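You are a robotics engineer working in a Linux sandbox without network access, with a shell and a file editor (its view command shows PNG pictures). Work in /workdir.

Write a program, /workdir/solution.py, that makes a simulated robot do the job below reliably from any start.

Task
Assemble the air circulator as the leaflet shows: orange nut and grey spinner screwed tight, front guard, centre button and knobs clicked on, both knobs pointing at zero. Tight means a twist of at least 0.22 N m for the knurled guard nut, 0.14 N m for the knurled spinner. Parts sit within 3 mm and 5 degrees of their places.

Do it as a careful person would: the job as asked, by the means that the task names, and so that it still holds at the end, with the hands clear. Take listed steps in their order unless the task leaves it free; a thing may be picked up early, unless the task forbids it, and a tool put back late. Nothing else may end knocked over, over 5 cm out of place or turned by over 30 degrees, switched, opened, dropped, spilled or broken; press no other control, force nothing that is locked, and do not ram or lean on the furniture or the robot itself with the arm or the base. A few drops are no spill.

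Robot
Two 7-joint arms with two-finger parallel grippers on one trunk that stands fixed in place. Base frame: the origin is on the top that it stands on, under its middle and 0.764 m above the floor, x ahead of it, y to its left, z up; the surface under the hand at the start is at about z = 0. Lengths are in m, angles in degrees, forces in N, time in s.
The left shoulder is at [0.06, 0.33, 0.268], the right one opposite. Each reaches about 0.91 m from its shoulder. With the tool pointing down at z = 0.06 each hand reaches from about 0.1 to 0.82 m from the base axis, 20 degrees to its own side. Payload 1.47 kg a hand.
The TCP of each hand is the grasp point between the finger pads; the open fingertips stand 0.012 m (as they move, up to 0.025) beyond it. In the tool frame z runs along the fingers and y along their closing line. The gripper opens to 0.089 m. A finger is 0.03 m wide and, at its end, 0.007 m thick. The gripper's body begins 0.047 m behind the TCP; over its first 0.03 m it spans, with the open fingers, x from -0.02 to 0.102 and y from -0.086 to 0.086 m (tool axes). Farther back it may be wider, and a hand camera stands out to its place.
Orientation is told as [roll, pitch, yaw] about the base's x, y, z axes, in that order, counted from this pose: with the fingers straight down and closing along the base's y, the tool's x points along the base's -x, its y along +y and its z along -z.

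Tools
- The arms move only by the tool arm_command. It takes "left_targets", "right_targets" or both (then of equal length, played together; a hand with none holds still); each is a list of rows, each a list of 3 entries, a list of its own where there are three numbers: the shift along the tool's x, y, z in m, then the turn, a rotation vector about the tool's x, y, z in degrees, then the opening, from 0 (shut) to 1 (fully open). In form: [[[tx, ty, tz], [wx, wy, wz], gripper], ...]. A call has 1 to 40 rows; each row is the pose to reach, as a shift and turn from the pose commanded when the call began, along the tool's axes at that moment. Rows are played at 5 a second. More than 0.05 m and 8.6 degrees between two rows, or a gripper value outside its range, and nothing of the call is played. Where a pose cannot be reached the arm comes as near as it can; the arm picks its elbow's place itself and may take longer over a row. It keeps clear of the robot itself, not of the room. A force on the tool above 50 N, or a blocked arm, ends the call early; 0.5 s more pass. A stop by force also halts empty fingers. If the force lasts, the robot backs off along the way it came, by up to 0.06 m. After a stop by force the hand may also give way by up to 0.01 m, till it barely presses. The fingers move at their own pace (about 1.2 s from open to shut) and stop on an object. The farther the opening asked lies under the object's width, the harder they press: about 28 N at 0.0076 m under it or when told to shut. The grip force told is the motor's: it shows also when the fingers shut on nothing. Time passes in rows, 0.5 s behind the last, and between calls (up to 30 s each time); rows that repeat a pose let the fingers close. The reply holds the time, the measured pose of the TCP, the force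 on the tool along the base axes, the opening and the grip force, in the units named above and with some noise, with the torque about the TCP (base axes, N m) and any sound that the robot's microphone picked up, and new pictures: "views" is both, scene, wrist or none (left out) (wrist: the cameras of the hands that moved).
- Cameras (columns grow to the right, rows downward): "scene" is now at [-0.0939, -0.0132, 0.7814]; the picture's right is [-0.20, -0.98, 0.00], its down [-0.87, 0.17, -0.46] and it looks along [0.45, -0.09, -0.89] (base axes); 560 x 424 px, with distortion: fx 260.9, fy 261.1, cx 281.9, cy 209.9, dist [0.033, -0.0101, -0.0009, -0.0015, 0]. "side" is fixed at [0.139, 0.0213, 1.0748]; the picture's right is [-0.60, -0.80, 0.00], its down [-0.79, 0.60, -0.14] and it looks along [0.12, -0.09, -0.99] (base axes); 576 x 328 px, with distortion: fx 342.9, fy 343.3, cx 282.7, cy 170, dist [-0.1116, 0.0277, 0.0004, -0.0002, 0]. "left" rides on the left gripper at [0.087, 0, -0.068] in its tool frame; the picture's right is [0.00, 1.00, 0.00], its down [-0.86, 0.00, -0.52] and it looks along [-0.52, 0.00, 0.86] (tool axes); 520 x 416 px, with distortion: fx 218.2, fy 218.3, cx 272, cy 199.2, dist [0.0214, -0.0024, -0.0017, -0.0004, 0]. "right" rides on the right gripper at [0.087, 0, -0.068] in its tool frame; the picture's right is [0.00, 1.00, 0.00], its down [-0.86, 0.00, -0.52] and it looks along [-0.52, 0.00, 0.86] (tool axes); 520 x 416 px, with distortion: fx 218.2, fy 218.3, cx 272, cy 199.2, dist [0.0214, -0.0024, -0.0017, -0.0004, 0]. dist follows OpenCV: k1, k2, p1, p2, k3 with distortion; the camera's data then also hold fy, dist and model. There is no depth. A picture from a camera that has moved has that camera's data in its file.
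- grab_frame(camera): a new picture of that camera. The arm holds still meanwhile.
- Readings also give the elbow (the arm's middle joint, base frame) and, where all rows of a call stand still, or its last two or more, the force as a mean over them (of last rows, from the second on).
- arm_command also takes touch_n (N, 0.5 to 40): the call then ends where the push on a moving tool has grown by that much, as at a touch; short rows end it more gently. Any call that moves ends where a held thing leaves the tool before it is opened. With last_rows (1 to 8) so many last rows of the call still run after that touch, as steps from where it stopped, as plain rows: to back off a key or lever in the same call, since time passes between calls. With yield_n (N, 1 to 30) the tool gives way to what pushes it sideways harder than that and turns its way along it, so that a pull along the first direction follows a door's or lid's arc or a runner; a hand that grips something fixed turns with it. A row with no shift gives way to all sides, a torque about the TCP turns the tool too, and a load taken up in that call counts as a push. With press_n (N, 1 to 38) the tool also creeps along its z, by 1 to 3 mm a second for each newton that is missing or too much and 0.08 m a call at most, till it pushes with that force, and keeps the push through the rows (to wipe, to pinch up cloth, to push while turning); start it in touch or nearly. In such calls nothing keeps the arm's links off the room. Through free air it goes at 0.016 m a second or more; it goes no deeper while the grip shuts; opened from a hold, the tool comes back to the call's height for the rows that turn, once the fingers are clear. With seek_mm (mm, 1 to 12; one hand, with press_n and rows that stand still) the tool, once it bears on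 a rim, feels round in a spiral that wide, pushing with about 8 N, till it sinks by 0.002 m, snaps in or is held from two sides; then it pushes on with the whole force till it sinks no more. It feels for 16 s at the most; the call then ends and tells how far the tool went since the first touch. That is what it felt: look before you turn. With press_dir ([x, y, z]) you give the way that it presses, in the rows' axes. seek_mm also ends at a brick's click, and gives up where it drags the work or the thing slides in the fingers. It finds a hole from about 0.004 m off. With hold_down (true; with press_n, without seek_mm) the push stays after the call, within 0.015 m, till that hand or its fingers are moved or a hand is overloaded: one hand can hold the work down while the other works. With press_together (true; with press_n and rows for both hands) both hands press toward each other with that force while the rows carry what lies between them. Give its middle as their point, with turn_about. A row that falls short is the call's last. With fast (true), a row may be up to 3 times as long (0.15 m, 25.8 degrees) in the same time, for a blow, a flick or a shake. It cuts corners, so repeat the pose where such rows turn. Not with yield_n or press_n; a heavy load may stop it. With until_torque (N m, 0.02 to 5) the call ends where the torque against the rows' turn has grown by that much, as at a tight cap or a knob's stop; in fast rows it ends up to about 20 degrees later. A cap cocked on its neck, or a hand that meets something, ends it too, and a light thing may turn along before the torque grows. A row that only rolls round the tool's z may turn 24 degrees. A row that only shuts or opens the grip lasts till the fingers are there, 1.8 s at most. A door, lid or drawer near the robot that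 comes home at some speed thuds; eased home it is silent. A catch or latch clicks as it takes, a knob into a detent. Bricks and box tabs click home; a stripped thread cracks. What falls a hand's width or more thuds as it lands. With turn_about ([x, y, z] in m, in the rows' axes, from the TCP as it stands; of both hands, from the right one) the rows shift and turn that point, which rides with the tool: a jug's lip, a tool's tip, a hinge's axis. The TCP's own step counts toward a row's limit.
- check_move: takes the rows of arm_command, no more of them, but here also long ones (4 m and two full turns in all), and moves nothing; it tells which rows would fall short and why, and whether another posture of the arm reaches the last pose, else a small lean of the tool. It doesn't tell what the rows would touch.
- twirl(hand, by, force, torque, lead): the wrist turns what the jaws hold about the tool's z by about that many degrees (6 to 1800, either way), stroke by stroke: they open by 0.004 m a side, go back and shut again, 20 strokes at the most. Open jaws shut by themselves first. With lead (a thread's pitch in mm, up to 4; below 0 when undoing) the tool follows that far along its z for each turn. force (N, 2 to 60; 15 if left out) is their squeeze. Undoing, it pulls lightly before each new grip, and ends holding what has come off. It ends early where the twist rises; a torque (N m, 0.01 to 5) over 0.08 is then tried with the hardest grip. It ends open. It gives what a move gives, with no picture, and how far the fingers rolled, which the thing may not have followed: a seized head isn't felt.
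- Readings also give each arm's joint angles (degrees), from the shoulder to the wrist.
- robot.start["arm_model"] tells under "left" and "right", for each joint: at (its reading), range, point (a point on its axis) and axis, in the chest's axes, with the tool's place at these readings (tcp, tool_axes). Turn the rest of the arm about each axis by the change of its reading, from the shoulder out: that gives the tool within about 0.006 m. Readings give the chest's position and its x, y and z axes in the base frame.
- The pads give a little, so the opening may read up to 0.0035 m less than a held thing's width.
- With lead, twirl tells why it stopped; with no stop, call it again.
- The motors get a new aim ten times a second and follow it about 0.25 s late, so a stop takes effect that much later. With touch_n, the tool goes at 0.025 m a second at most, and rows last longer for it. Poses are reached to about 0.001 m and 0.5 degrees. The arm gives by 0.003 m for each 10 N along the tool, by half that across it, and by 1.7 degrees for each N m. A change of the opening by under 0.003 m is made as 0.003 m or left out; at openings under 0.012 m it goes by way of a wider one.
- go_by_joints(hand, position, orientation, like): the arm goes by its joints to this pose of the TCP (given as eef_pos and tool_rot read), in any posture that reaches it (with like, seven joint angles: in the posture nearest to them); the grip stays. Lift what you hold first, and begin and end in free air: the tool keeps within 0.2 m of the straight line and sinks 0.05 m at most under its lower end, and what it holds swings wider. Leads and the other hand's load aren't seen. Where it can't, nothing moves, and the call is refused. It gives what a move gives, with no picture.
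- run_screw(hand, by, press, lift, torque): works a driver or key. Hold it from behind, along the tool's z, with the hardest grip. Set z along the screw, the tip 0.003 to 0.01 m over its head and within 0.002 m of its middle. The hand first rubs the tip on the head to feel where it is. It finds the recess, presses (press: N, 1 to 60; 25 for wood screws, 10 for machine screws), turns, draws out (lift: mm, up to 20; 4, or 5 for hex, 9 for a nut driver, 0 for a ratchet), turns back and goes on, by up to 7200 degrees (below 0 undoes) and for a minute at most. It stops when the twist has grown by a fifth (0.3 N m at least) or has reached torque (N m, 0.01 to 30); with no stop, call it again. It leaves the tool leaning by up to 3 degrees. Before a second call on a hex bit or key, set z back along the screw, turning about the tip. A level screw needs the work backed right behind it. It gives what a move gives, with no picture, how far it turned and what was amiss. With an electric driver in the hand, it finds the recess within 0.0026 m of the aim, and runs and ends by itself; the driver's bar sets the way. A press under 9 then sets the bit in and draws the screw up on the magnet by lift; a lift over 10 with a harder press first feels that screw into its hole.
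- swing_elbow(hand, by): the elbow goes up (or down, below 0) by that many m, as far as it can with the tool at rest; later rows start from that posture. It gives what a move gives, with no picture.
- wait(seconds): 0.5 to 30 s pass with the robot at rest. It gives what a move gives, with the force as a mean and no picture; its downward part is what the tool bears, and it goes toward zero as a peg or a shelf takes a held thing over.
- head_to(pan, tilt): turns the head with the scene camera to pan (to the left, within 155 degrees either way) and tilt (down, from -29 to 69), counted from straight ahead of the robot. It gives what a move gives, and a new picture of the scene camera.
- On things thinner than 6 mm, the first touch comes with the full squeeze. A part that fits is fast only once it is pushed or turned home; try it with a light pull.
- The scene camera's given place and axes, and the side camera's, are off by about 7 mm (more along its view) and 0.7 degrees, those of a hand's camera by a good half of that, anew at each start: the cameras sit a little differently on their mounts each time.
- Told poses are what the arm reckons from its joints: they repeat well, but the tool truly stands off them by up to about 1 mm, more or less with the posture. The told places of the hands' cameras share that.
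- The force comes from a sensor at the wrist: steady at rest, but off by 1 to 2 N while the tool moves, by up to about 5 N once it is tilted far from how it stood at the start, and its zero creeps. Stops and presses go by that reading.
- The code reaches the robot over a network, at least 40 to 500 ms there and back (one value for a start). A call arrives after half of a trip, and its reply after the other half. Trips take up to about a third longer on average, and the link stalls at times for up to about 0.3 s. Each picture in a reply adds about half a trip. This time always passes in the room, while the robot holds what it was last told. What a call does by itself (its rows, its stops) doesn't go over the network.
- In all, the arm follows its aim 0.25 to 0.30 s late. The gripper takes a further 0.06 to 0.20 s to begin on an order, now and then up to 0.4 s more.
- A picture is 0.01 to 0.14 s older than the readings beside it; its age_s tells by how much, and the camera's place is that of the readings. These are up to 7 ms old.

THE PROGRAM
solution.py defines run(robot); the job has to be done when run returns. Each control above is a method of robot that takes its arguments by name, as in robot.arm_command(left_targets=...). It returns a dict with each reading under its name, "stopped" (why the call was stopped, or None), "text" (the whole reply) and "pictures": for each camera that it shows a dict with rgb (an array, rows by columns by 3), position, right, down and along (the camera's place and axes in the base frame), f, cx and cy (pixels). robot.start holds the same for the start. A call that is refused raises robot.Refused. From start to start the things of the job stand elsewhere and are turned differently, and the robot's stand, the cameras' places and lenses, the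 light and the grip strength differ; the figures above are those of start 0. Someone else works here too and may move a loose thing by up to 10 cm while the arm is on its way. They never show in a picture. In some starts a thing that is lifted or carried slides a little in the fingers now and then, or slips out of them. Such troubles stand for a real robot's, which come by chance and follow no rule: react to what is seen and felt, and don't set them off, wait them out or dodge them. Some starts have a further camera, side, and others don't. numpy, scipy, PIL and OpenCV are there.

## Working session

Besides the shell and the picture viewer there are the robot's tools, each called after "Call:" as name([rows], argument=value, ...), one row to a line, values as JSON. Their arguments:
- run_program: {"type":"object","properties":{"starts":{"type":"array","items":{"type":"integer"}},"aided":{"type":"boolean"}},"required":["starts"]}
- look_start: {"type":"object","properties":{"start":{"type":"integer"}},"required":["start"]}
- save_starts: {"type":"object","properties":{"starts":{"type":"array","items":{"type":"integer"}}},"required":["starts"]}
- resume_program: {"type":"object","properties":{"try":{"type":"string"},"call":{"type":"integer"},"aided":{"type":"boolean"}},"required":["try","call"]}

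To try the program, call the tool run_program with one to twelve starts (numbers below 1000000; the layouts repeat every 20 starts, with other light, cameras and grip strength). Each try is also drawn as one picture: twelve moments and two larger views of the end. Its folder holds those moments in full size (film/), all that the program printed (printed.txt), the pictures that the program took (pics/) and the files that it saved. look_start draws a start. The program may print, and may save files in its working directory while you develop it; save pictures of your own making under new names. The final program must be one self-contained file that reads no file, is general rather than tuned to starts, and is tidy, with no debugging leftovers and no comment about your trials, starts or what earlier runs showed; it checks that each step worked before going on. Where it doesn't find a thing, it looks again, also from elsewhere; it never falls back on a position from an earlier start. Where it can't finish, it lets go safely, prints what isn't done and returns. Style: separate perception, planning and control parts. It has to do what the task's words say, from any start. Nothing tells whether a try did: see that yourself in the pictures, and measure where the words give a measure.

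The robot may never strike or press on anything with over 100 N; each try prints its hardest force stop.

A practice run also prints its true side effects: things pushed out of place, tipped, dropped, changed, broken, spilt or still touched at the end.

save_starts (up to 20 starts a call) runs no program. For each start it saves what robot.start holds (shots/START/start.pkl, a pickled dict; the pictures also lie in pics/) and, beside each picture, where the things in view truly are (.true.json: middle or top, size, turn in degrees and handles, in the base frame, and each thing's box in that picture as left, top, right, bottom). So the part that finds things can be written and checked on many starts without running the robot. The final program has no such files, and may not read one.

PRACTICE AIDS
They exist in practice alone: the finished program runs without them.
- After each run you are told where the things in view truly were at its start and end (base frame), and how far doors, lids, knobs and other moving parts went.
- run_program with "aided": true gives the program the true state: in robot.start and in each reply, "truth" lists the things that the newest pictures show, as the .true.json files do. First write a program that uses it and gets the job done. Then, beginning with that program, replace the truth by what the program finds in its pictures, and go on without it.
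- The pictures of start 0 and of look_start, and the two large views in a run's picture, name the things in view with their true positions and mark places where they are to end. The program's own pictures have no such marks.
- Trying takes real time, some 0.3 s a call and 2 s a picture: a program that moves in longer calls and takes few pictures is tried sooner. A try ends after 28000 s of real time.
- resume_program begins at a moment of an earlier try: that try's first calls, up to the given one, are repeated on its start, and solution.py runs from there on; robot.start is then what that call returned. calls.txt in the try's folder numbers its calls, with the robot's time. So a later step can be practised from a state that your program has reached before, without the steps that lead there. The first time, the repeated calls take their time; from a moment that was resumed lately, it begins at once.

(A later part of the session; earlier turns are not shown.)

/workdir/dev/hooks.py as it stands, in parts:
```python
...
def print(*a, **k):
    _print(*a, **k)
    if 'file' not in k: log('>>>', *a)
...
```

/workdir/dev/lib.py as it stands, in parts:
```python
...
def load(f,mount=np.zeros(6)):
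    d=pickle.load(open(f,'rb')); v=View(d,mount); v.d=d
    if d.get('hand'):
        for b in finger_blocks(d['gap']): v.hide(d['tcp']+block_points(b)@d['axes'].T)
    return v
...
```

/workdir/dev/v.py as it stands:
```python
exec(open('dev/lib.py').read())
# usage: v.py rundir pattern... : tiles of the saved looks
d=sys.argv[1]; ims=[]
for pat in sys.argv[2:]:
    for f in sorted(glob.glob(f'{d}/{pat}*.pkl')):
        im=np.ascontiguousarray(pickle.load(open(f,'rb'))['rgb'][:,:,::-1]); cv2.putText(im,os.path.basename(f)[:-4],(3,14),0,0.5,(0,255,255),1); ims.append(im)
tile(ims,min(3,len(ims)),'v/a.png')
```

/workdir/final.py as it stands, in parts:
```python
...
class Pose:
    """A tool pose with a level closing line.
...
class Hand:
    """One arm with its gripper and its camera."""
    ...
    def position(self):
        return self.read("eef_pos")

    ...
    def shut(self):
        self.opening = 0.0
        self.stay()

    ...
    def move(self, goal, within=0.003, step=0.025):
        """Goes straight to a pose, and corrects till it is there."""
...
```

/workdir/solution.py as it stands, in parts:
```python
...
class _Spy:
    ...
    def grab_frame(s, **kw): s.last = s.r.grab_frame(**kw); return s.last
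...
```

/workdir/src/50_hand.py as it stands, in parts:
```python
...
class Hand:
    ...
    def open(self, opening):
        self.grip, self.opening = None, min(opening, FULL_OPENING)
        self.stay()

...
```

View /workdir/v/a.png

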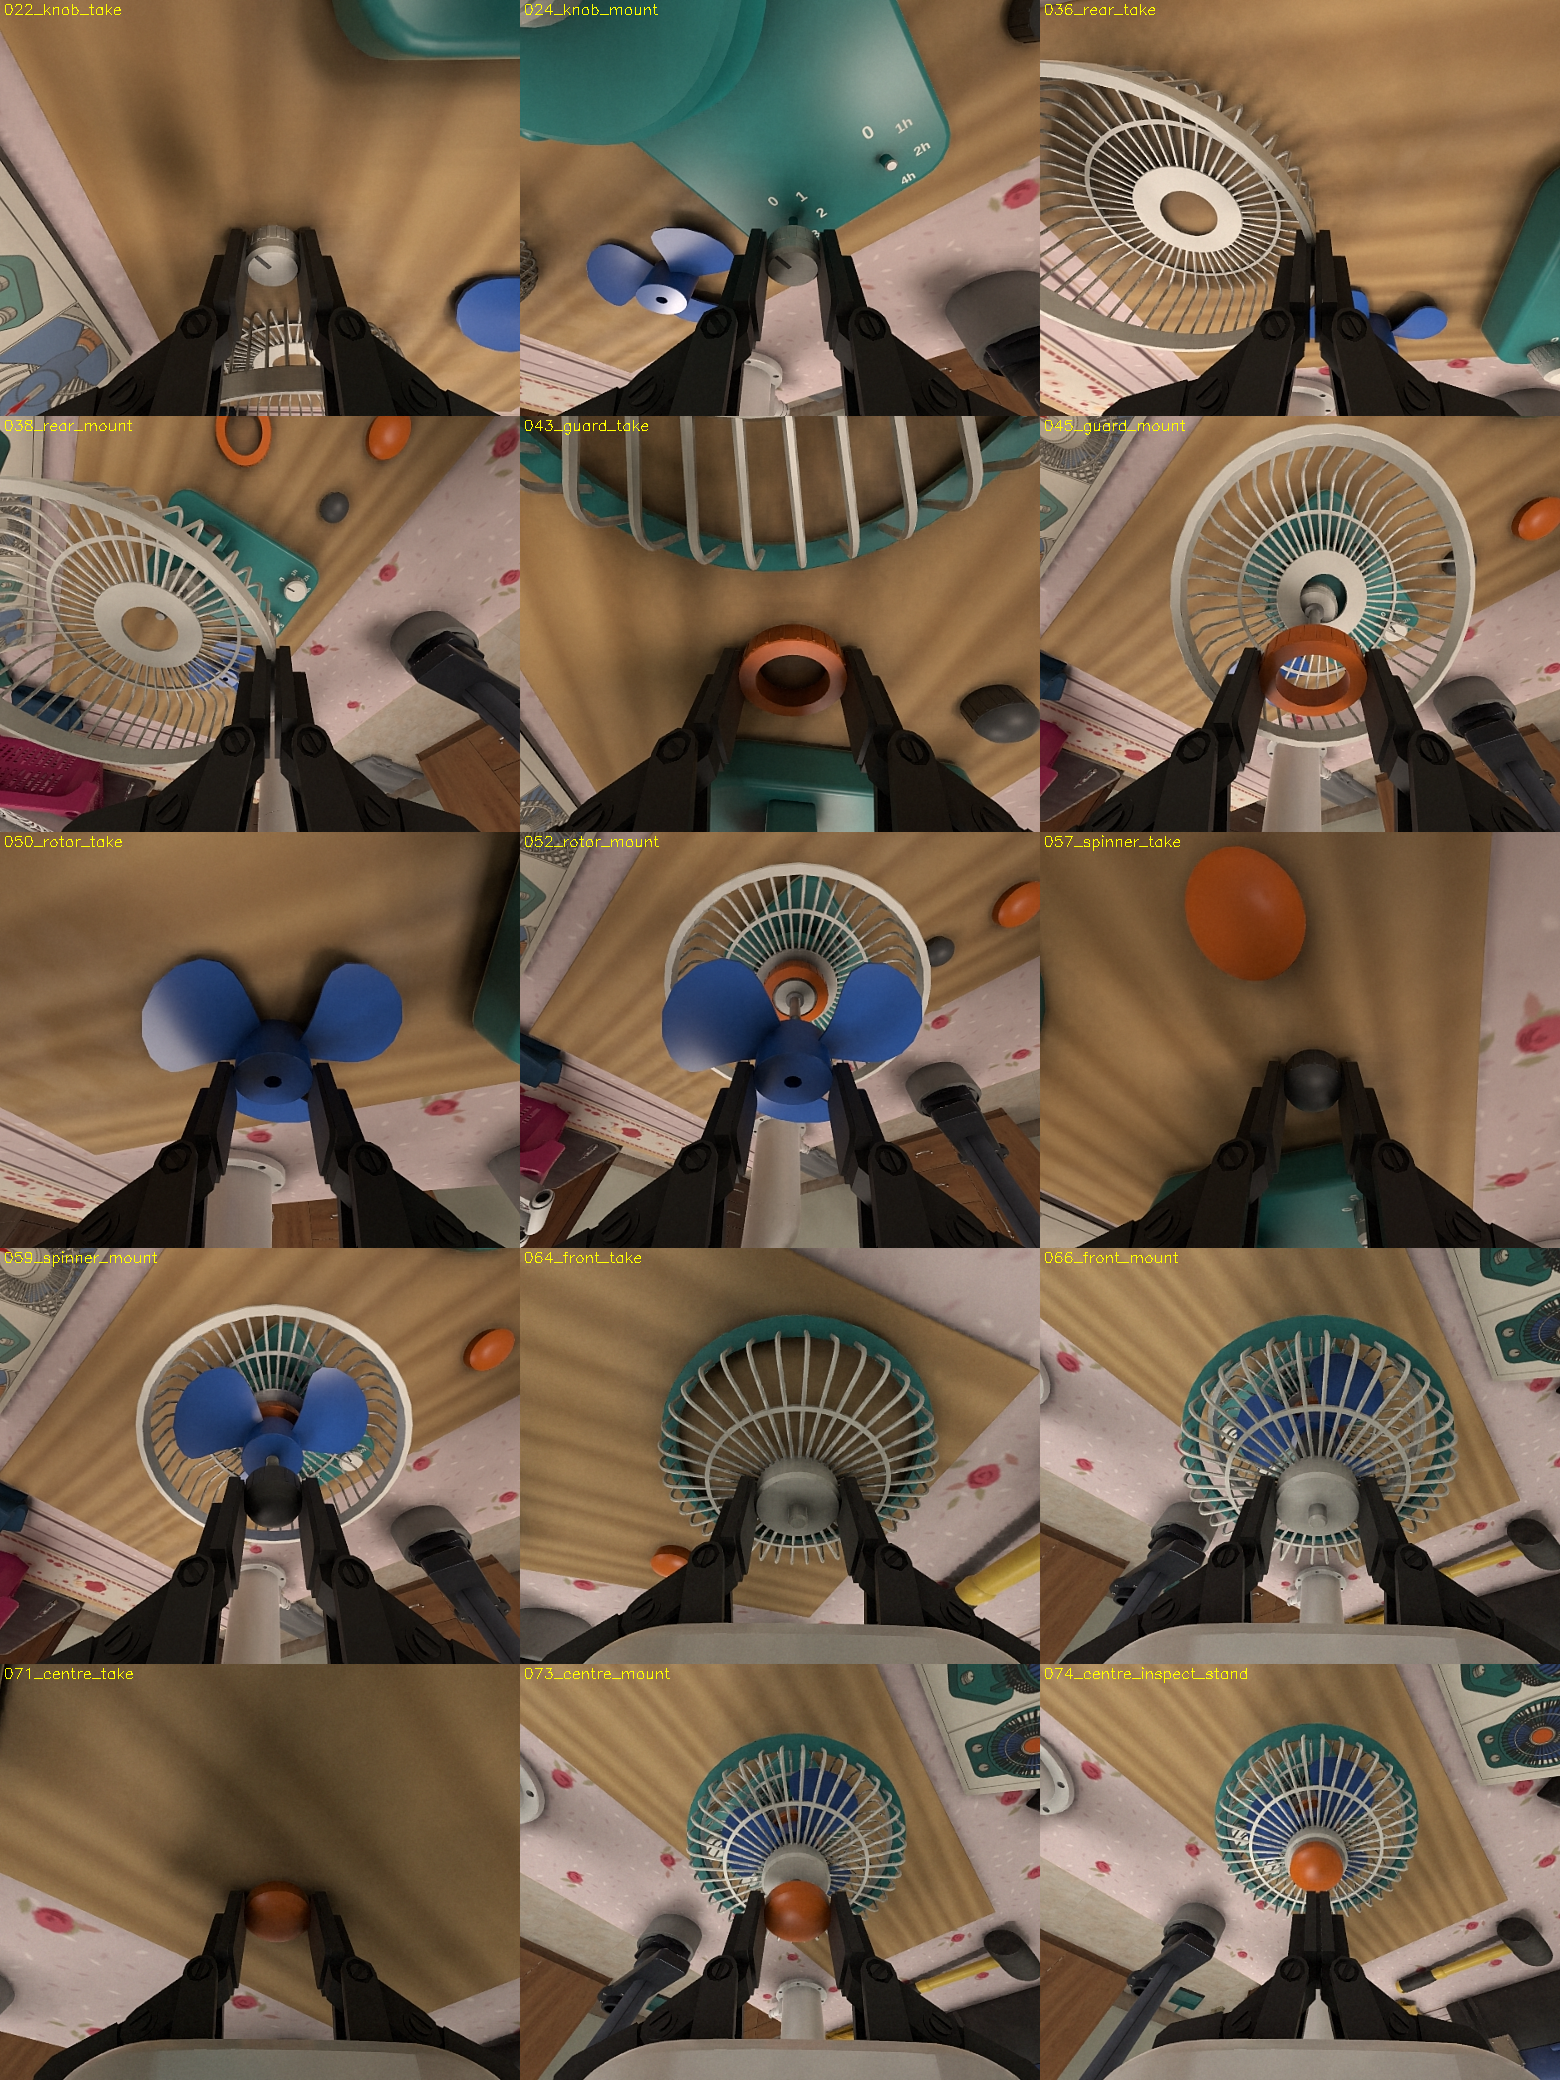

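```bash
cd /workdir && sed -n '268,352p' runs/030_start41/log.txt | cut -c1-175 | sed 's/guard:mount.//; s/q3 .*[0-9]$//' 
```

```text
       look 045_guard_mount.pkl held est-true [-0.6549  1.3131  0.3001] tilt 0 yaw 158.7
 315.2 l put_on arm_co1  [0.3476 0.052  0.1885] h-40.5 l0.1 F[-0.7 -0.7  0. ] Mz0.02 g0.0512 
 320.8 l put_on.feel arm_co28  [0.3476 0.0526 0.1417] h-40.0 l0.1 F[-0.6 -0.8  1. ] Mz0.02 g0.0512 q3 1 stopped in row 25 (left hand): the force on the tool change
 323.0 l put_on.press arm_co8 7.0 [0.348  0.0523 0.1417] h-40.0 l-0.1 F[-0.7 -0.6  5.5] Mz0.03 g0.0508 
 325.2 l guard:put_on.ease.press arm_co8 1.0 [0.3471 0.0537 0.1418] h-40.0 l0.1 F[-0.7 -0.2  0.4] Mz0.03 g0.0508 
 326.1 l put_on arm_co1  [0.3467 0.0539 0.151 ] h-40.0 l0.1 F[-0.3 -0.4  0.3] Mz0.01 g0.0508 
 326.9 l put_on arm_co1  [0.3494 0.0522 0.1466] h-40.0 l0.1 F[-0.5 -0.3  0.4] Mz0.01 g0.0508 
 328.4 l put_on.feel arm_co7  [0.3503 0.0525 0.1417] h-40.0 l0.1 F[-0.6 -0.5  1. ] Mz0.01 g0.0508 q3 2 stopped in row 5 (left hand): the force on the tool changed 
 330.6 l put_on.press arm_co8 7.0 [0.3511 0.0517 0.1417] h-40.0 l-0.1 F[-1.4  0.3  7.6] Mz0.03 g0.0508 
 332.9 l guard:put_on.ease.press arm_co8 1.0 [0.3497 0.0533 0.1419] h-40.0 l0.1 F[-0.8 -0.2  0.5] Mz0.02 g0.0508 
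 333.6 l put_on arm_co1  [0.3497 0.0529 0.151 ] h-40.0 l-0.0 F[-0.2 -0.3  0.3] Mz0.02 g0.0508 
 334.5 l put_on arm_co1  [0.3486 0.0541 0.1461] h-40.0 l-0.1 F[-0.6 -0.3  0.5] Mz0.03 g0.0508 
 336.0 l put_on.feel arm_co7  [0.3493 0.0539 0.1417] h-40.0 l-0.1 F[-0.1 -0.4  0.6] Mz0.03 g0.0508 q3 2 stopped in row 5 (left hand): the force on the tool changed
 338.3 l put_on.press arm_co8 7.0 [0.3495 0.0538 0.1416] h-40.0 l-0.4 F[-0.9  0.   7.4] Mz0.01 g0.0508 
 340.5 l guard:put_on.ease.press arm_co8 1.0 [0.3479 0.055  0.1417] h-40.0 l-0.1 F[-0.3 -0.3  0.8] Mz0.02 g0.0508 
 341.3 l put_on arm_co1  [0.3483 0.0546 0.1521] h-40.0 l-0.1 F[-0.6 -0.1  0.2] Mz0.03 g0.0508 
 342.1 l put_on arm_co1  [0.3462 0.0544 0.1463] h-40.0 l-0.0 F[-0.3 -0.4  0.4] Mz0.01 g0.0508 
 343.6 l put_on.feel arm_co7  [0.3469 0.0541 0.1417] h-40.0 l0.3 F[-0.6 -0.5  0.8] Mz0.02 g0.0508 q3 2 stopped in row 5 (left hand): the force on the tool changed 
 345.9 l put_on.press arm_co8 7.0 [0.3476 0.0535 0.1416] h-39.9 l0.1 F[-1.5  0.3  7.5] Mz0.02 g0.0508 
 348.1 l guard:put_on.ease.press arm_co8 1.0 [0.3467 0.0546 0.1417] h-40.0 l0.3 F[-0.5 -0.2  0.7] Mz0.02 g0.0508 
 348.9 l put_on arm_co1  [0.3455 0.0547 0.1507] h-40.0 l0.3 F[-0.5 -0.4  0.3] Mz0.02 g0.0508 
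 349.7 l put_on arm_co1  [0.3467 0.0522 0.1465] h-40.0 l0.3 F[-0.2  0.   0.5] Mz0.02 g0.0508 
 351.1 l put_on.feel arm_co7  [0.3449 0.0525 0.1418] h-40.0 l0.3 F[-0.5 -0.3  0.7] Mz0.03 g0.0508 q3 2 stopped in row 4 (left hand): the force on the tool changed 
 353.3 l put_on.press arm_co8 7.0 [0.3458 0.0519 0.1415] h-39.9 l-0.2 F[-1.3  0.4  7.4] Mz0.02 g0.0508 
 355.5 l guard:put_on.ease.press arm_co8 1.0 [0.3446 0.0534 0.1415] h-39.9 l0.1 F[-0.5 -0.4  0.5] Mz0.02 g0.0508 
 356.3 l put_on arm_co1  [0.3445 0.0534 0.1516] h-39.9 l-0.1 F[-0.3 -0.2 -0.2] Mz0.02 g0.0508 
 357.1 l put_on arm_co1  [0.3463 0.0505 0.1464] h-39.9 l-0.0 F[-0.2 -0.5  0.9] Mz0.02 g0.0508 
 358.6 l put_on.feel arm_co7  [0.3471 0.0505 0.1416] h-39.9 l-0.0 F[-0.4 -0.7  1.2] Mz0.03 g0.0508 q3 3 stopped in row 4 (left hand): the force on the tool changed
 360.8 l put_on.press arm_co8 7.0 [0.3476 0.0504 0.1413] h-39.9 l0.1 F[-1.  -0.3  7.6] Mz0.02 g0.0508 
 363.0 l guard:put_on.ease.press arm_co8 1.0 [0.3467 0.0512 0.1415] h-39.8 l0.3 F[-0.4 -0.4  0.6] Mz0.01 g0.0508 
 363.8 l put_on arm_co1  [0.3464 0.052  0.1511] h-39.8 l0.1 F[-0.3 -0.6  0. ] Mz0.02 g0.0508 
 364.6 l put_on arm_co1  [0.349  0.0503 0.1467] h-39.8 l0.1 F[-0.5 -0.1  0.4] Mz0.02 g0.0508 
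 366.6 l put_on.feel arm_co7  [0.3479 0.0512 0.1334] h-40.3 l0.3 F[ 1.   0.1 -4.3] Mz0.03 g0.0503 q3 3 stopped in row 7 (left hand): the force on the tool changed 
 368.8 l put_on.press arm_co8 7.0 [0.3479 0.0511 0.1334] h-40.3 l0.2 F[-1.   0.2  6.7] Mz0.04 g0.0503 
 371.0 l guard:screw.ease.press arm_co8 1.0 [0.3478 0.0516 0.1336] h-40.3 l-0.2 F[-0.3 -1.3  1.2] Mz0.03 g0.0503 
 403.4 l screw twirl  [0.3477 0.0502 0.1329] h-40.6 l0.2 F[-0.2 -0.4  0.3] Mz0.02 g0.0745 
 404.2 l screw arm_co1  [0.3477 0.0518 0.132 ] h-40.6 l-0.2 F[-0.1 -0.3  0.1] Mz0.02 g0.0745 
 436.3 l screw twirl  [0.3474 0.0501 0.1308] h-40.7 l-0.7 F[-0.6 -0.2 -0.1] Mz0.03 g0.0745 
 437.1 l screw arm_co1  [0.3487 0.0508 0.1309] h-40.8 l-0.0 F[-0.3  0.   0. ] Mz0.02 g0.0745 
 437.9 l screw arm_co1  [0.3474 0.0519 0.1305] h-40.7 l-0.0 F[-0.4 -0.1 -0.3] Mz0.03 g0.0745 
 438.9 l screw arm_co1  [0.3475 0.0519 0.1316] h-40.7 l-0.0 F[-0.5 -0.1 -0.3] Mz0.02 g0.0745 
 471.6 l screw twirl  [0.3474 0.0498 0.1315] h-40.9 l-0.1 F[-0.4 -0.4 -0.1] Mz0.02 g0.0745 
 472.6 l screw arm_co1  [0.3474 0.0519 0.1292] h-40.9 l-0.1 F[-0.2 -0.5  0.2] Mz0.03 g0.0745 
 473.4 l screw arm_co1  [0.3487 0.0509 0.1304] h-40.9 l-0.1 F[-0.9 -0.3 -0.1] Mz0.01 g0.0745 
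 474.2 l screw arm_co1  [0.3474 0.0519 0.1291] h-40.9 l0.2 F[-0.6 -0.5 -0.1] Mz0.01 g0.0745 
 506.6 l screw twirl  [0.3471 0.0495 0.1283] h-41.0 l0.4 F[-0.5 -0.2  0.2] Mz0.02 g0.0745 
 507.4 l screw arm_co1  [0.3476 0.0517 0.1281] h-41.2 l0.1 F[-0.3 -0.2 -0.3] Mz0.02 g0.0745 
 541.7 l screw twirl  [0.3473 0.0497 0.128 ] h-41.2 l0.6 F[-0.3 -0.3  0.1] Mz0.03 g0.0745 
 542.5 l screw arm_co1  [0.3483 0.0518 0.1281] h-41.1 l-0.1 F[-0.3 -0.8  0.4] Mz0.03 g0.0745 
 543.3 l screw arm_co1  [0.3481 0.0512 0.1266] h-41.2 l-0.1 F[-0.4 -0.4  0.3] Mz0.02 g0.0745 
 544.1 l screw arm_co1  [0.3478 0.0514 0.1276] h-41.7 l0.2 F[-0.4 -0.5  0.1] Mz0.01 g0.0745 
 577.2 l screw twirl  [0.3471 0.0492 0.1273] h-41.9 l0.3 F[-0.4 -0.2 -0.1] Mz0.03 g0.0745 
 578.1 l screw arm_co1  [0.3483 0.0519 0.1272] h-42.0 l0.3 F[-0.5 -0.5  0.1] Mz0.02 g0.0745 
 578.9 l screw arm_co1  [0.3466 0.0512 0.1269] h-41.5 l-0.0 F[-0.8  0.   0.3] Mz0.02 g0.0745 
 579.7 l screw arm_co1  [0.3482 0.0525 0.1282] h-41.9 l0.0 F[-0.1  0.   0.3] Mz0.03 g0.0745 
 593.1 l screw twirl  [0.3469 0.0504 0.1287] h-56.1 l-0.2 F[ 0.1 -0.5  0.5] Mz0.02 g0.0745 q3 20 fingers rolled: 11.0 strokes: 2 stopped: the twist at the wrist ro
 593.9 l screw arm_co1  [0.3479 0.0515 0.1277] h-56.1 l-0.0 F[-0.2 -0.1  0.1] Mz0.02 g0.0745 
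 595.8 l screw arm_co6  [0.3476 0.0518 0.1276] h-14.1 l0.2 F[-0.4 -0.1  0.4] Mz0.02 g0.0745 
 596.9 l screw wait  [0.3476 0.0518 0.1276] h-14.1 l0.2 F[-0.4  0.   0.3] Mz0.02 g0.0745 
 598.0 l screw wait  [0.3476 0.0518 0.1276] h-14.1 l0.2 F[-0.3 -0.1  0.3] Mz0.02 g0.0745 
 599.1 l screw wait  [0.3476 0.0518 0.1276] h-14.1 l0.2 F[-0.3 -0.2  0.3] Mz0.02 g0.0745 
 601.0 l screw arm_co1  [0.347  0.0498 0.1283] h-14.3 l0.1 F[-2.9 -4.   2. ] Mz0.13 g0.052 
 603.2 l screw.press arm_co8 6.0 [0.3471 0.0497 0.1283] h-14.1 l0.2 F[-1.4  0.   7.2] Mz0.13 g0.052 
 604.3 l screw arm_co2  [0.347  0.0498 0.1283] h-16.4 l0.0 F[-1.   0.3  7.3] Mz0.23 g0.052 
 605.4 l screw wait  [0.347  0.0498 0.1283] h-16.4 l0.0 F[-1.2  0.5  7.7] Mz0.18 g0.052 
 606.5 l screw wait  [0.347  0.0498 0.1283] h-16.5 l-0.0 F[-1.1  0.3  7.5] Mz0.15 g0.052 
 607.5 l screw wait  [0.347  0.0498 0.1283] h-16.5 l-0.1 F[-1.1  0.3  7.7] Mz0.18 g0.052 
 608.6 l screw arm_co2  [0.3471 0.0497 0.1282] h-18.6 l0.2 F[-1.6  0.2  7.7] Mz0.22 g0.052 
 609.6 l screw wait  [0.3471 0.0498 0.1282] h-18.7 l-0.0 F[-1.5  0.3  7.6] Mz0.27 g0.052 
 610.7 l screw wait  [0.3471 0.0498 0.1282] h-18.8 l0.0 F[-1.5  0.3  7.6] Mz0.23 g0.052 
 611.8 l screw wait  [0.3471 0.0498 0.1282] h-18.8 l0.0 F[-1.6  0.5  7.6] Mz0.23 g0.052 
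 612.9 l screw arm_co2  [0.3471 0.0498 0.1282] h-21.0 l-0.1 F[-1.5  0.4  7.6] Mz0.31 g0.052 
 614.0 l screw wait  [0.3471 0.0498 0.1282] h-21.1 l-0.1 F[-1.2  0.5  7.5] Mz0.24 g0.052 
 615.0 l screw wait  [0.3471 0.0498 0.1282] h-21.2 l-0.1 F[-1.2  0.3  7.4] Mz0.27 g0.052 
 616.1 l screw wait  [0.3471 0.0498 0.1282] h-21.2 l-0.2 F[-1.2  0.4  7.5] Mz0.26 g0.052 
 617.1 l screw arm_co2  [0.3473 0.0498 0.1281] h-23.4 l-0.2 F[-1.1  0.   7.2] Mz0.44 g0.052 
 618.2 l screw wait  [0.3473 0.0498 0.1281] h-23.6 l-0.2 F[-1.3  0.2  7.4] Mz0.4 g0.052 
 619.3 l screw wait  [0.3473 0.0498 0.1281] h-23.7 l-0.2 F[-0.9  0.2  6.9] Mz0.41 g0.052 
 620.4 l screw wait  [0.3473 0.0498 0.1281] h-23.7 l-0.2 F[-1.4  0.1  7.2] Mz0.31 g0.0517 
 622.6 l guard:screw.ease.press arm_co8 1.0 [0.3474 0.0497 0.1281] h-23.8 l0.1 F[0.1 0.  0.4] Mz0.02 g0.0517 
 623.8 l screw.let_go arm_co1  [0.3471 0.0498 0.1276] h-23.8 l0.1 F[-0.4 -0.1  0.1] Mz0.01 g0.068 
 625.0 l screw.let_go arm_co3  [0.3473 0.0495 0.1681] h-23.8 l-0.0 F[-0.6  0.   0.4] Mz0.02 g0.068 
 626.2 l arm_co2  [0.3469 0.0501 0.2001] h-23.8 l-0.0 F[ 0.  -0.1  0.1] Mz0.02 g0.068 
       look 046_guard_inspect_stand.pkl 
        stand [0.3468 0.0495 0.009 ] yaw -2.6 q0.68 err [-0.2  0.2  0. ] -1.6 tilt 0
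```

```bash
cd /workdir && tail -32 runs/030_start22/log.txt | cut -c1-220 | head -22; python - <<'E'
import pickle
d=pickle.load(open('/workdir/runs/030_start41/045_guard_mount.pkl','rb'))
for t in d['truth'][:4]: print(t)
E
```

```text
 152.4 l knob:mount.put_down.travel go_by_  [0.3164 0.309  0.1153] h-30.1 l18.8 F[-0.2 -0.3 -0.5] Mz-0.02 g0.0267 q3 1
 154.1 l knob:mount.put_down.travel go_by_  [0.3848 0.2146 0.1152] h-60.0 l18.6 F[-0.4 -0.1 -0.4] Mz-0.03 g0.0267 q3 8
 156.0 l knob:mount.put_down.travel arm_co3  [0.3844 0.2154 0.0545] h-60.1 l18.6 F[-0.4 -0.4 -0.3] Mz-0.03 g0.0 q3 8 stopped in row 3 (left hand): the held thing left the tool; the commanded pose is now the measured one
>>> Trying again: the knob slipped out of the fingers.
>>> Stopped: no recovery.
 157.2 l -:park.travel arm_co7  [0.384  0.2158 0.0836] h-60.2 l18.5 F[-0.2 -0.4 -0.2] Mz-0.02 g0.0 q3 8 stopped in row 1 (left hand): the held thing left the tool; the commanded pose is now the measured one
Traceback (most recent call last):
  File "solution.py", line 1449, in run
    try: _run(_Spy(robot))
         ~~~~^^^^^^^^^^^^^
  File "solution.py", line 1365, in run
    assembly.place.park(hand)
    ~~~~~~~~~~~~~~~~~~~^^^^^^
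  File "solution.py", line 1063, in park
    self.travel(hand, hand.arm.parking())
    ~~~~~~~~~~~^^^^^^^^^^^^^^^^^^^^^^^^^^
  File "solution.py", line 1057, in travel
    hand.move(hand.pose.at(max(height, hand.position[2])), within=0.005, step=0.04)
    ~~~~~~~~~^^^^^^^^^^^^^^^^^^^^^^^^^^^^^^^^^^^^^^^^^^^^^^^^^^^^^^^^^^^^^^^^^^^^^^
  File "solution.py", line 980, in move
    self.play(self.rows(goal, step)[:40])
    ~~~~~~~~~^^^^^^^^^^^^^^^^^^^^^^^^^^^^
{'name': 'fan motor stand', 'centre': [0.31, 0.05, 0.082], 'size': [0.128, 0.187, 0.146], 'yaw': -90.0, 'tilt': 0, 'foot_top_z': [0.009, 0.155]}
{'name': 'rear fan guard', 'centre': [0.353, 0.031, 0.131], 'size': [0.167, 0.167, 0.046], 'yaw': -145.0, 'tilt': 25, 'foot_top_z': [0.064, 0.198]}
{'name': 'fan rotor', 'centre': [0.243, 0.212, 0.022], 'size': [0.125, 0.126, 0.026], 'yaw': -90.0, 'tilt': 0, 'foot_top_z': [0.009, 0.035]}
{'name': 'knurled guard nut', 'centre': [0.348, 0.051, 0.175], 'size': [0.052, 0.052, 0.012], 'yaw': 151.0, 'tilt': 0, 'foot_top_z': [0.169, 0.181]}
```

```bash
cd /workdir && sed -n '228,250p' runs/030_start41/log.txt | cut -c1-195; python - <<'E'
import pickle,glob
for s in (41,46,30):
  for f in sorted(glob.glob(f'/workdir/runs/030_start{s}/*.pkl')):
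    if not any(k in f for k in ('rear','guard_i','guard_m','rotor_i')): continue
    d=pickle.load(open(f,'rb'))
    print(s,f.split('/')[-1],[(t['centre'],t['yaw'],t['tilt']) for t in d['truth'] if 'rear' in t['name']], [(t['centre'],t['yaw']) for t in d['truth'] if 'motor' in t['name']])
E
python dev/v.py runs/030_start41 038 039 040
```

```text
        locate [0.3986 0.3262 0.009 ] yaw 0.0 q0.96 err [-0.4  1.2  0. ] 0.0 tilt 0
 274.8 l rear:mount.take.feel arm_co8  [0.3845 0.2469 0.0691] h-10.0 l-0.2 F[-0.5 -0.7  0.1] Mz0.01 g0.0299 q3 0
 276.4 l rear:mount.take arm_co1  [0.3846 0.2469 0.0688] h-10.0 l-0.2 F[-0.3 -0.4  0. ] Mz0.03 g0.0027 q3 1
       look 036_rear_take.pkl held est-true [1.7111 0.6614 0.0018] tilt 0 yaw -1.0
 277.4 l rear:mount.take arm_co1  [0.3849 0.2467 0.0807] h-10.0 l-0.3 F[-0.4 -0.3 -0.8] Mz0.01 g0.0027 q3 0
 278.6 l rear:mount.take arm_co3  [0.3849 0.2471 0.1313] h-10.0 l-0.0 F[-0.6 -0.4 -0.4] Mz0.01 g0.0027 q3 1
       look 037_rear_take.pkl held est-true [2.0111 0.8614 1.5018] tilt 0 yaw -1.0
 280.0 l rear:mount.travel arm_co3  [0.3841 0.2464 0.2506] h-10.0 l-0.1 F[-0.2 -0.4 -0.7] Mz0.02 g0.0027 q3 1
 282.0 l rear:mount.travel go_by_  [0.3556 0.1235 0.2511] h-35.0 l-0.0 F[-0.3 -0.1 -1. ] Mz0.02 g0.0027 q3 0
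 283.2 l rear:mount.travel go_by_  [0.2781 0.0105 0.2513] h-60.0 l-0.1 F[-0.4 -0.5 -0.6] Mz0.02 g0.0027 q3 0
 284.8 l rear:mount.travel arm_co1  [0.2794 0.0107 0.2285] h-59.8 l-0.2 F[-0.6 -0.3 -0.4] Mz0.01 g0.0027 q3 0
       look 038_rear_mount.pkl held est-true [ 1.4295 -0.5954  3.7018] tilt 1 yaw -0.8
 285.8 l rear:mount.put_on arm_co1  [0.2782 0.0102 0.2237] h-60.4 l-0.1 F[-0.3 -0.1 -0.7] Mz0.03 g0.0027 q3 0
 293.2 l rear:mount.put_on.feel arm_co33  [0.2783 0.0101 0.1585] h-59.9 l-0.5 F[-0.7 -0.7  0.5] Mz-0.01 g0.0027 q3 1 stopped in row 33 (left hand): the force on the tool changed by as much as was
 294.5 l rear:mount.let_go arm_co1  [0.2783 0.0101 0.1585] h-59.9 l-0.5 F[-0.6 -0.3  0.1] Mz0.02 g0.0207 q3 1
 295.7 l rear:mount.let_go arm_co3  [0.2781 0.0109 0.1989] h-59.9 l-0.6 F[-0.5 -0.1 -0.1] Mz0.02 g0.0207 q3 1
       look 039_rear_inspect_stand.pkl 
        stand [0.3475 0.0523 0.009 ] yaw 0.1 q0.81 err [-0.5  2.3  0. ] 0.1 tilt 0
        PLAN guard nut left lean 0.0 pick 280 put 320 cost 1.2
 297.0 l guard:mount.travel arm_co1  [0.2781 0.0103 0.2139] h-59.9 l-0.4 F[-0.8 -0.1 -0.3] Mz0.01 g0.0207 q3 1
 298.0 l guard:mount.travel go_by_  [0.3484 0.0528 0.2191] h-40.2 l0.0 F[-0.5 -0.4  0. ] Mz0.02 g0.0207 q3 -3
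       look 040_guard_inspect_stand.pkl 
        stand [0.3473 0.0527 0.009 ] yaw 0.3 q0.94 err [-0.7  2.7  0. ] 0.3 tilt 0
41 033_rear_inspect_stand.pkl [([0.399, 0.325, 0.032], -90.0, 0)] [([0.31, 0.05, 0.082], -90.0)]
41 034_rear_locate.pkl [([0.399, 0.325, 0.032], -90.0, 0)] [([0.31, 0.05, 0.082], -90.0)]
41 035_rear_locate.pkl [([0.399, 0.325, 0.032], -90.0, 0)] [([0.31, 0.05, 0.082], -90.0)]
41 036_rear_take.pkl [([0.397, 0.326, 0.032], -89.0, 0)] [([0.31, 0.05, 0.082], -90.0)]
41 037_rear_take.pkl [([0.397, 0.326, 0.094], -89.0, 0)] [([0.31, 0.05, 0.082], -90.0)]
41 038_rear_mount.pkl [([0.348, 0.052, 0.19], -139.0, 1)] [([0.31, 0.05, 0.082], -90.0)]
41 039_rear_inspect_stand.pkl [([0.348, 0.051, 0.122], -139.0, 0)] [([0.31, 0.05, 0.082], -90.0)]
41 040_guard_inspect_stand.pkl [([0.348, 0.051, 0.122], -139.0, 0)] [([0.31, 0.05, 0.082], -90.0)]
41 045_guard_mount.pkl [([0.353, 0.031, 0.131], -145.0, 25)] [([0.31, 0.05, 0.082], -90.0)]
41 046_guard_inspect_stand.pkl [([0.347, 0.048, 0.122], -148.0, 0)] [([0.309, 0.05, 0.082], -91.0)]
41 047_rotor_inspect_stand.pkl [([0.347, 0.048, 0.122], -148.0, 0)] [([0.309, 0.05, 0.082], -91.0)]
41 053_rotor_inspect_stand.pkl [([0.347, 0.048, 0.122], -148.0, 0)] [([0.309, 0.05, 0.082], -91.0)]
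46 033_rear_inspect_stand.pkl [([0.41, 0.204, 0.032], -90.0, 0)] [([0.318, -0.07, 0.082], -90.0)]
46 034_rear_locate.pkl [([0.41, 0.204, 0.032], -90.0, 0)] [([0.318, -0.07, 0.082], -90.0)]
46 035_rear_locate.pkl [([0.41, 0.204, 0.032], -90.0, 0)] [([0.318, -0.07, 0.082], -90.0)]
46 036_rear_take.pkl [([0.41, 0.203, 0.032], -91.0, 0)] [([0.318, -0.07, 0.082], -90.0)]
46 037_rear_take.pkl [([0.411, 0.204, 0.094], -91.0, 0)] [([0.318, -0.07, 0.082], -90.0)]
46 038_rear_mount.pkl [([0.359, -0.069, 0.191], 179.0, 1)] [([0.318, -0.07, 0.082], -90.0)]
46 039_rear_inspect_stand.pkl [([0.358, -0.07, 0.122], 179.0, 0)] [([0.318, -0.07, 0.082], -90.0)]
46 040_guard_inspect_stand.pkl [([0.358, -0.07, 0.122], 179.0, 0)] [([0.318, -0.07, 0.082], -90.0)]
46 045_guard_mount.pkl [([0.358, -0.07, 0.122], 179.0, 0)] [([0.318, -0.07, 0.082], -90.0)]
46 046_guard_inspect_stand.pkl [([0.358, -0.072, 0.122], 179.0, 0)] [([0.319, -0.07, 0.082], -91.0)]
46 047_rotor_inspect_stand.pkl [([0.358, -0.072, 0.122], 179.0, 0)] [([0.319, -0.07, 0.082], -91.0)]
46 053_rotor_inspect_stand.pkl [([0.358, -0.072, 0.122], 179.0, 0)] [([0.319, -0.071, 0.082], -91.0)]
30 058_rear_inspect_stand.pkl [([0.399, 0.106, 0.032], -89.0, 0)] [([0.312, -0.171, 0.082], -89.0)]
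30 059_rear_locate.pkl [([0.399, 0.106, 0.032], -89.0, 0)] [([0.312, -0.171, 0.082], -89.0)]
30 060_rear_locate.pkl [([0.399, 0.106, 0.032], -89.0, 0)] [([0.312, -0.171, 0.082], -89.0)]
30 061_rear_take.pkl [([0.399, 0.106, 0.032], -90.0, 0)] [([0.312, -0.171, 0.082], -89.0)]
30 062_rear_take.pkl [([0.399, 0.105, 0.094], -90.0, 0)] [([0.312, -0.171, 0.082], -89.0)]
30 063_rear_mount.pkl [([0.353, -0.17, 0.192], -100.0, 0)] [([0.312, -0.171, 0.082], -89.0)]
30 064_rear_inspect_stand.pkl [([0.352, -0.17, 0.122], -99.0, 0)] [([0.312, -0.171, 0.082], -89.0)]
30 065_guard_inspect_stand.pkl [([0.352, -0.17, 0.122], -99.0, 0)] [([0.312, -0.171, 0.082], -89.0)]
30 070_guard_mount.pkl [([0.352, -0.17, 0.122], -99.0, 0)] [([0.312, -0.171, 0.082], -89.0)]
30 071_guard_inspect_stand.pkl [([0.35, -0.171, 0.122], -99.0, 0)] [([0.312, -0.17, 0.082], -89.0)]
30 072_rotor_inspect_stand.pkl [([0.35, -0.171, 0.122], -99.0, 0)] [([0.312, -0.17, 0.082], -89.0)]
30 078_rotor_inspect_stand.pkl [([0.35, -0.171, 0.122], -99.0, 0)] [([0.313, -0.17, 0.082], -89.0)]
```

View /workdir/v/a.png

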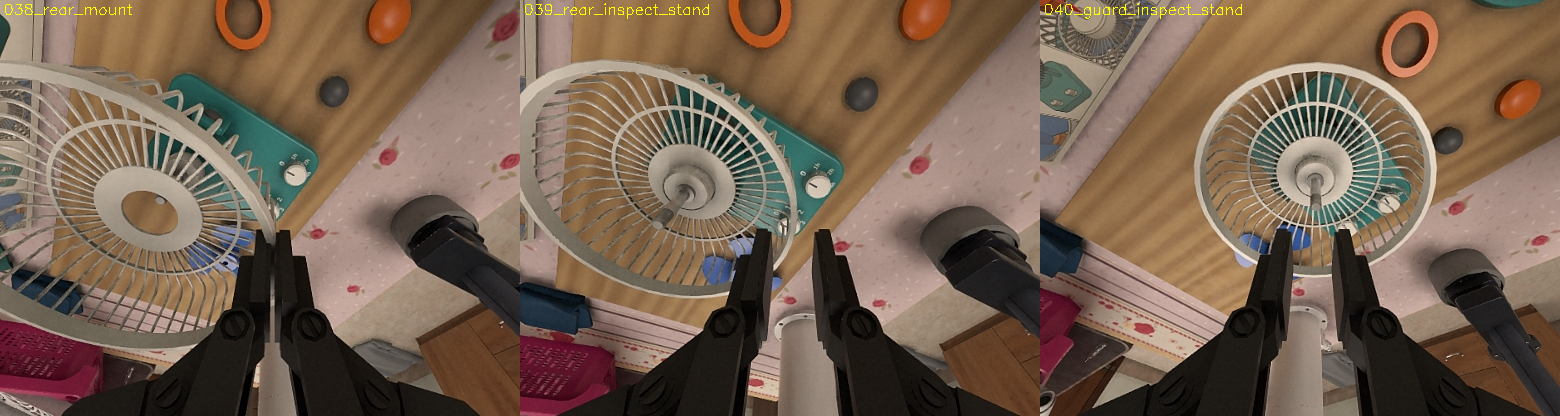

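```bash
cd /workdir && sed -n '251,268p' runs/030_start41/log.txt | cut -c1-165; ls runs/030_start41/film; grep -n '' runs/030_start41/calls.txt | sed -n '195,215p' | cut -c1-150
```

```text
 299.9 l guard:mount.take arm_co1  [0.3477 0.0517 0.2188] h-40.1 l-0.0 F[-0.5 -0.7  0. ] Mz0.02 g0.0721 q3 -3
 301.3 l guard:mount.take.travel go_by_  [ 0.3652 -0.0815  0.1931] h-80.0 l-0.0 F[-0.8 -0.1  0. ] Mz0.01 g0.0721 q3 2
 302.5 l guard:mount.take.travel arm_co3  [ 0.3655 -0.0814  0.1333] h-80.1 l0.1 F[-0.3 -0.1  0.2] Mz0.02 g0.0721 q3 2
       look 041_guard_locate.pkl 
        locate [ 0.364  -0.0796  0.009 ] yaw 0.0 q0.88 err [0.  1.4 0. ] 159.0 tilt 0
 303.9 l guard:mount.take arm_co3  [ 0.3634 -0.0798  0.0687] h-80.1 l-0.0 F[-0.6 -0.4  0.1] Mz0.02 g0.0721 q3 3
       look 042_guard_locate.pkl 
        locate [ 0.3638 -0.0791  0.009 ] yaw 0.0 q0.69 err [-0.2  1.9  0. ] 159.0 tilt 0
 306.3 l guard:mount.take.feel arm_co8  [ 0.3642 -0.0795  0.0333] h-79.6 l0.0 F[-0.2 -1.   0.1] Mz0.0 g0.0721 q3 2
 308.2 l guard:mount.take arm_co1  [ 0.3642 -0.0794  0.0333] h-79.6 l0.1 F[-0.4 -0.4  0. ] Mz0.02 g0.0512 q3 2
       look 043_guard_take.pkl held est-true [0.14   1.9268 0.0001] tilt 0 yaw 159.0
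 309.3 l guard:mount.take arm_co1  [ 0.3639 -0.0791  0.0449] h-79.6 l0.1 F[-0.3 -0.4 -0.1] Mz0.02 g0.0512 q3 3
 310.3 l guard:mount.take arm_co2  [ 0.3636 -0.0789  0.095 ] h-79.6 l-0.0 F[-0.6 -0.4 -0.8] Mz0.01 g0.0512 q3 4
       look 044_guard_take.pkl held est-true [-0.46    2.4268 -0.2999] tilt 0 yaw 159.0
 311.9 l guard:mount.travel arm_co3  [ 0.364  -0.0788  0.2155] h-79.7 l0.0 F[-0.5 -0.3 -0.2] Mz0.02 g0.0512 q3 5
 313.4 l guard:mount.travel go_by_  [0.3478 0.053  0.2149] h-39.8 l0.1 F[-0.5  0.   0.1] Mz0.02 g0.0512 q3 1
 314.3 l guard:mount.travel arm_co1  [0.3476 0.0521 0.1936] h-39.9 l0.1 F[-0.6 -0.5 -0.1] Mz0.02 g0.0512 q3 1
       look 045_guard_mount.pkl held est-true [-0.6549  1.3131  0.3001] tilt 0 yaw 158.7
00_0s.png
01_31s.png
02_68s.png
03_107s.png
04_153s.png
05_211s.png
06_293s.png
07_436s.png
08_642s.png
09_790s.png
10_925s.png
11_1026s.png
195:195 265.4 s grab_frame
196:196 266.9 s arm_command
197:197 268.3 s go_by_joints
198:198 269.7 s go_by_joints
199:199 270.7 s arm_command
200:200 270.8 s grab_frame
201:201 272.2 s arm_command
202:202 272.5 s grab_frame
203:203 274.8 s arm_command
204:204 276.4 s arm_command
205:205 276.5 s grab_frame
206:206 277.4 s arm_command
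207:207 278.6 s arm_command
208:208 278.7 s grab_frame
209:209 280.0 s arm_command
210:210 282.0 s go_by_joints
211:211 283.2 s go_by_joints
212:212 284.8 s arm_command
213:213 284.9 s grab_frame
214:214 285.8 s arm_command
215:215 293.2 s arm_command
```

```bash
cd /workdir && sed -n '220,236p' runs/030_start41/calls.txt; python - <<'E'
import pickle
d=pickle.load(open('/workdir/shots/1/start.pkl','rb')); print(d.keys()); print(d['arm_model']['left'])
E
cat > dev/x1.py <<'E'

import pickle
class _A: side='left'
def run(robot):
    h=Hand(robot,_A()); h.opening=0.072
    def t(tag):
        r=robot.grab_frame(camera='scene'); print(tag,r['clock'],h.position.round(3),[(x['centre'],x['tilt']) for x in r['truth'] if 'rear' in x['name']])
        pickle.dump(r['pictures']['scene'],open(tag+'.pkl','wb'))
    robot.head_to(pan=-5,tilt=55)
    t('a')
    h.move(Pose(np.array([0.3652,-0.0815,0.22]),-80.0)); t('b')
    for z in (0.19,0.133,0.10,0.069,0.05,0.0333):
        h.move(Pose(np.array([0.364,-0.0795,z]),-80.0)); t('z%d'%(z*1000))
    h.shut(); t('shut')
    for z in (0.045,0.095,0.15,0.215):
        h.move(Pose(np.array([0.364,-0.0795,z]),-80.0)); t('u%d'%(z*1000))
E
cat final.py dev/x1.py > solution.py
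```

```text
220 298.0 s go_by_joints
221 298.1 s grab_frame
222 299.9 s arm_command
223 301.3 s go_by_joints
224 302.5 s arm_command
225 302.6 s grab_frame
226 303.9 s arm_command
227 303.9 s grab_frame
228 306.3 s arm_command
229 308.2 s arm_command
230 308.4 s grab_frame
231 309.3 s arm_command
232 310.3 s arm_command
233 310.4 s grab_frame
234 311.9 s arm_command
235 313.4 s go_by_joints
236 314.3 s arm_command
dict_keys(['stopped', 'text', 'clock', 'left_eef_pos', 'left_tool_rot', 'left_contact_force', 'left_moment', 'left_finger_gap', 'left_finger_force', 'left_joint angles', 'left_elbow', 'right_eef_pos', 'right_tool_rot', 'right_contact_force', 'right_moment', 'right_finger_gap', 'right_finger_force', 'right_joint angles', 'right_elbow', 'chest position', 'chest axes', 'head pan, tilt', 'pictures', 'arm_model'])
{'at': [61.3, -25.6, -23.6, 124.47, -10.15, 79.43, -138.2], 'range': [[-175.0, 175.0], [-116.0, 118.0], [-175.0, 175.0], [-3.0, 181.0], [-175.0, 175.0], [-95.0, 178.0], [-175.0, 175.0]], 'point': [[0.06, 0.33, 0.0], [0.06, 0.33, 0.0], [-0.0008, 0.441, 0.2643], [0.0385, 0.4131, 0.2851], [0.3095, 0.1901, 0.297], [0.3095, 0.1901, 0.297], [0.3662, 0.1396, 0.2]], 'axis': [[0.0, 0.0, -1.0], [0.8772, 0.4802, 0.0], [0.2075, -0.379, -0.9019], [0.6304, 0.7567, -0.173], [-0.7341, 0.6536, 0.184], [0.665, 0.7468, 0.0003], [0.0002, -0.0005, 1.0]], 'slides': [False, False, False, False, False, False, False], 'tcp': [0.3662, 0.1397, 0.0502], 'tool_axes': [[-1.0, -0.0021, 0.0002], [-0.0021, 1.0, 0.0005], [-0.0002, 0.0005, -1.0]]}
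```

Call:
resume_program(try="030_start41", call=222, aided=true)

```text
start 41: the program crashed; ended at 301 s after 2 calls; force stops 0; side effects: none; picture: runs/031_start41/film.png
truly, at the start (base frame, m): fan motor stand middle [0.31, 0.05, 0.082], turned -90.0 degrees; rear fan guard middle [0.399, 0.325, 0.032], turned -90.0 degrees; fan rotor middle [0.243, 0.212, 0.022], turned -90.0 degrees; knurled guard nut middle [0.364, -0.081, 0.015], turned 111.0 degrees; knurled spinner middle [0.249, -0.075, 0.019], turned -90.0 degrees; front fan guard middle [0.399, -0.22, 0.038], turned -90.0 degrees; centre button middle [0.244, -0.15, 0.017], turned -90.0 degrees; fan control knob middle [0.244, 0.34, 0.018], turned -90.0 degrees; fan control knob middle [0.244, -0.24, 0.018], turned -90.0 degrees; air circulator kit board middle [0.334, 0.05, 0.005], turned -90.0 degrees; air circulator leaflet middle [0.631, 0.122, 0.133], turned -91.0 degrees; tape measure middle [0.62, -0.175, 0.033], turned -60.0 degrees; rubber mallet middle [0.36, -0.45, 0.029], turned 6.0 degrees; spray bottle trigger middle [0.667, -0.516, 0.225], turned to -0.0 degrees (shut 0.0, open 20.0); sponge middle [0.68, -0.38, 0.016]
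truly, at the end (base frame, m): fan motor stand middle [0.31, 0.05, 0.082], turned -90.0 degrees; rear fan guard middle [0.348, 0.051, 0.122], turned -139.0 degrees; fan rotor middle [0.243, 0.212, 0.022], turned -90.0 degrees; knurled guard nut middle [0.364, -0.081, 0.015], turned 111.0 degrees; knurled spinner middle [0.249, -0.075, 0.019], turned -90.0 degrees; front fan guard middle [0.399, -0.22, 0.038], turned -90.0 degrees; centre button middle [0.244, -0.15, 0.017], turned -90.0 degrees; fan control knob middle [0.241, 0.082, 0.046], turned -90.0 degrees; fan control knob middle [0.241, 0.02, 0.046], turned -89.0 degrees; air circulator kit board middle [0.334, 0.05, 0.005], turned -90.0 degrees; air circulator leaflet middle [0.631, 0.122, 0.133], turned -91.0 degrees; right tool box catch middle [0.338, -0.627, 0.132], turned to 0.0 degrees (shut 0.0, open 100.0); tape measure middle [0.62, -0.175, 0.033], turned -60.0 degrees; yellow t-shirt middle [0.076, -0.627, 0.011], its own corners (two of the hem, then the upper outer ends) [[0.186, -0.6, 0.013], [0.185, -0.675, 0.008], [0.106, -0.694, 0.009], [0.106, -0.564, 0.011]], the middle of its top edge [0.188, -0.623, 0.009], 29% lying open; tool box lid middle [0.45, -0.737, 0.166], turned to -0.0 degrees (shut 0.0, open 105.0)
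truly, parts that move: spray bottle trigger turns from 0 (shut) to 20 (open) degrees: -0 at the start, -0 to -0 on the way, -0 at the end; right tool box catch turns from 0 (shut) to 100 (open) degrees: 0 at the start, 0 to 0 on the way, 0 at the end; left tool box catch turns from 0 (shut) to 100 (open) degrees: 0 at the start, 0 to 0 on the way, 0 at the end; tool box lid turns from 0 (shut) to 105 (open) degrees: -0 at the start, -0 to -0 on the way, -0 at the end
Traceback (most recent call last):
  File "solution.py", line 1375, in run
    t('a')
    ~^^^^^
  File "solution.py", line 1372, in t
    r=robot.grab_frame(camera='scene'); print(tag,r['clock'],h.position.round(3),[(x['centre'],x['tilt']) for x in r['truth'] if 'rear' in x['name']])
                                                  ~^^^^^^^^^
KeyError: 'clock'
```

```bash
cd /workdir && sed -i "s/r\['clock'\],//" dev/x1.py && cat final.py dev/x1.py > solution.py
```

```text
(no output)
```

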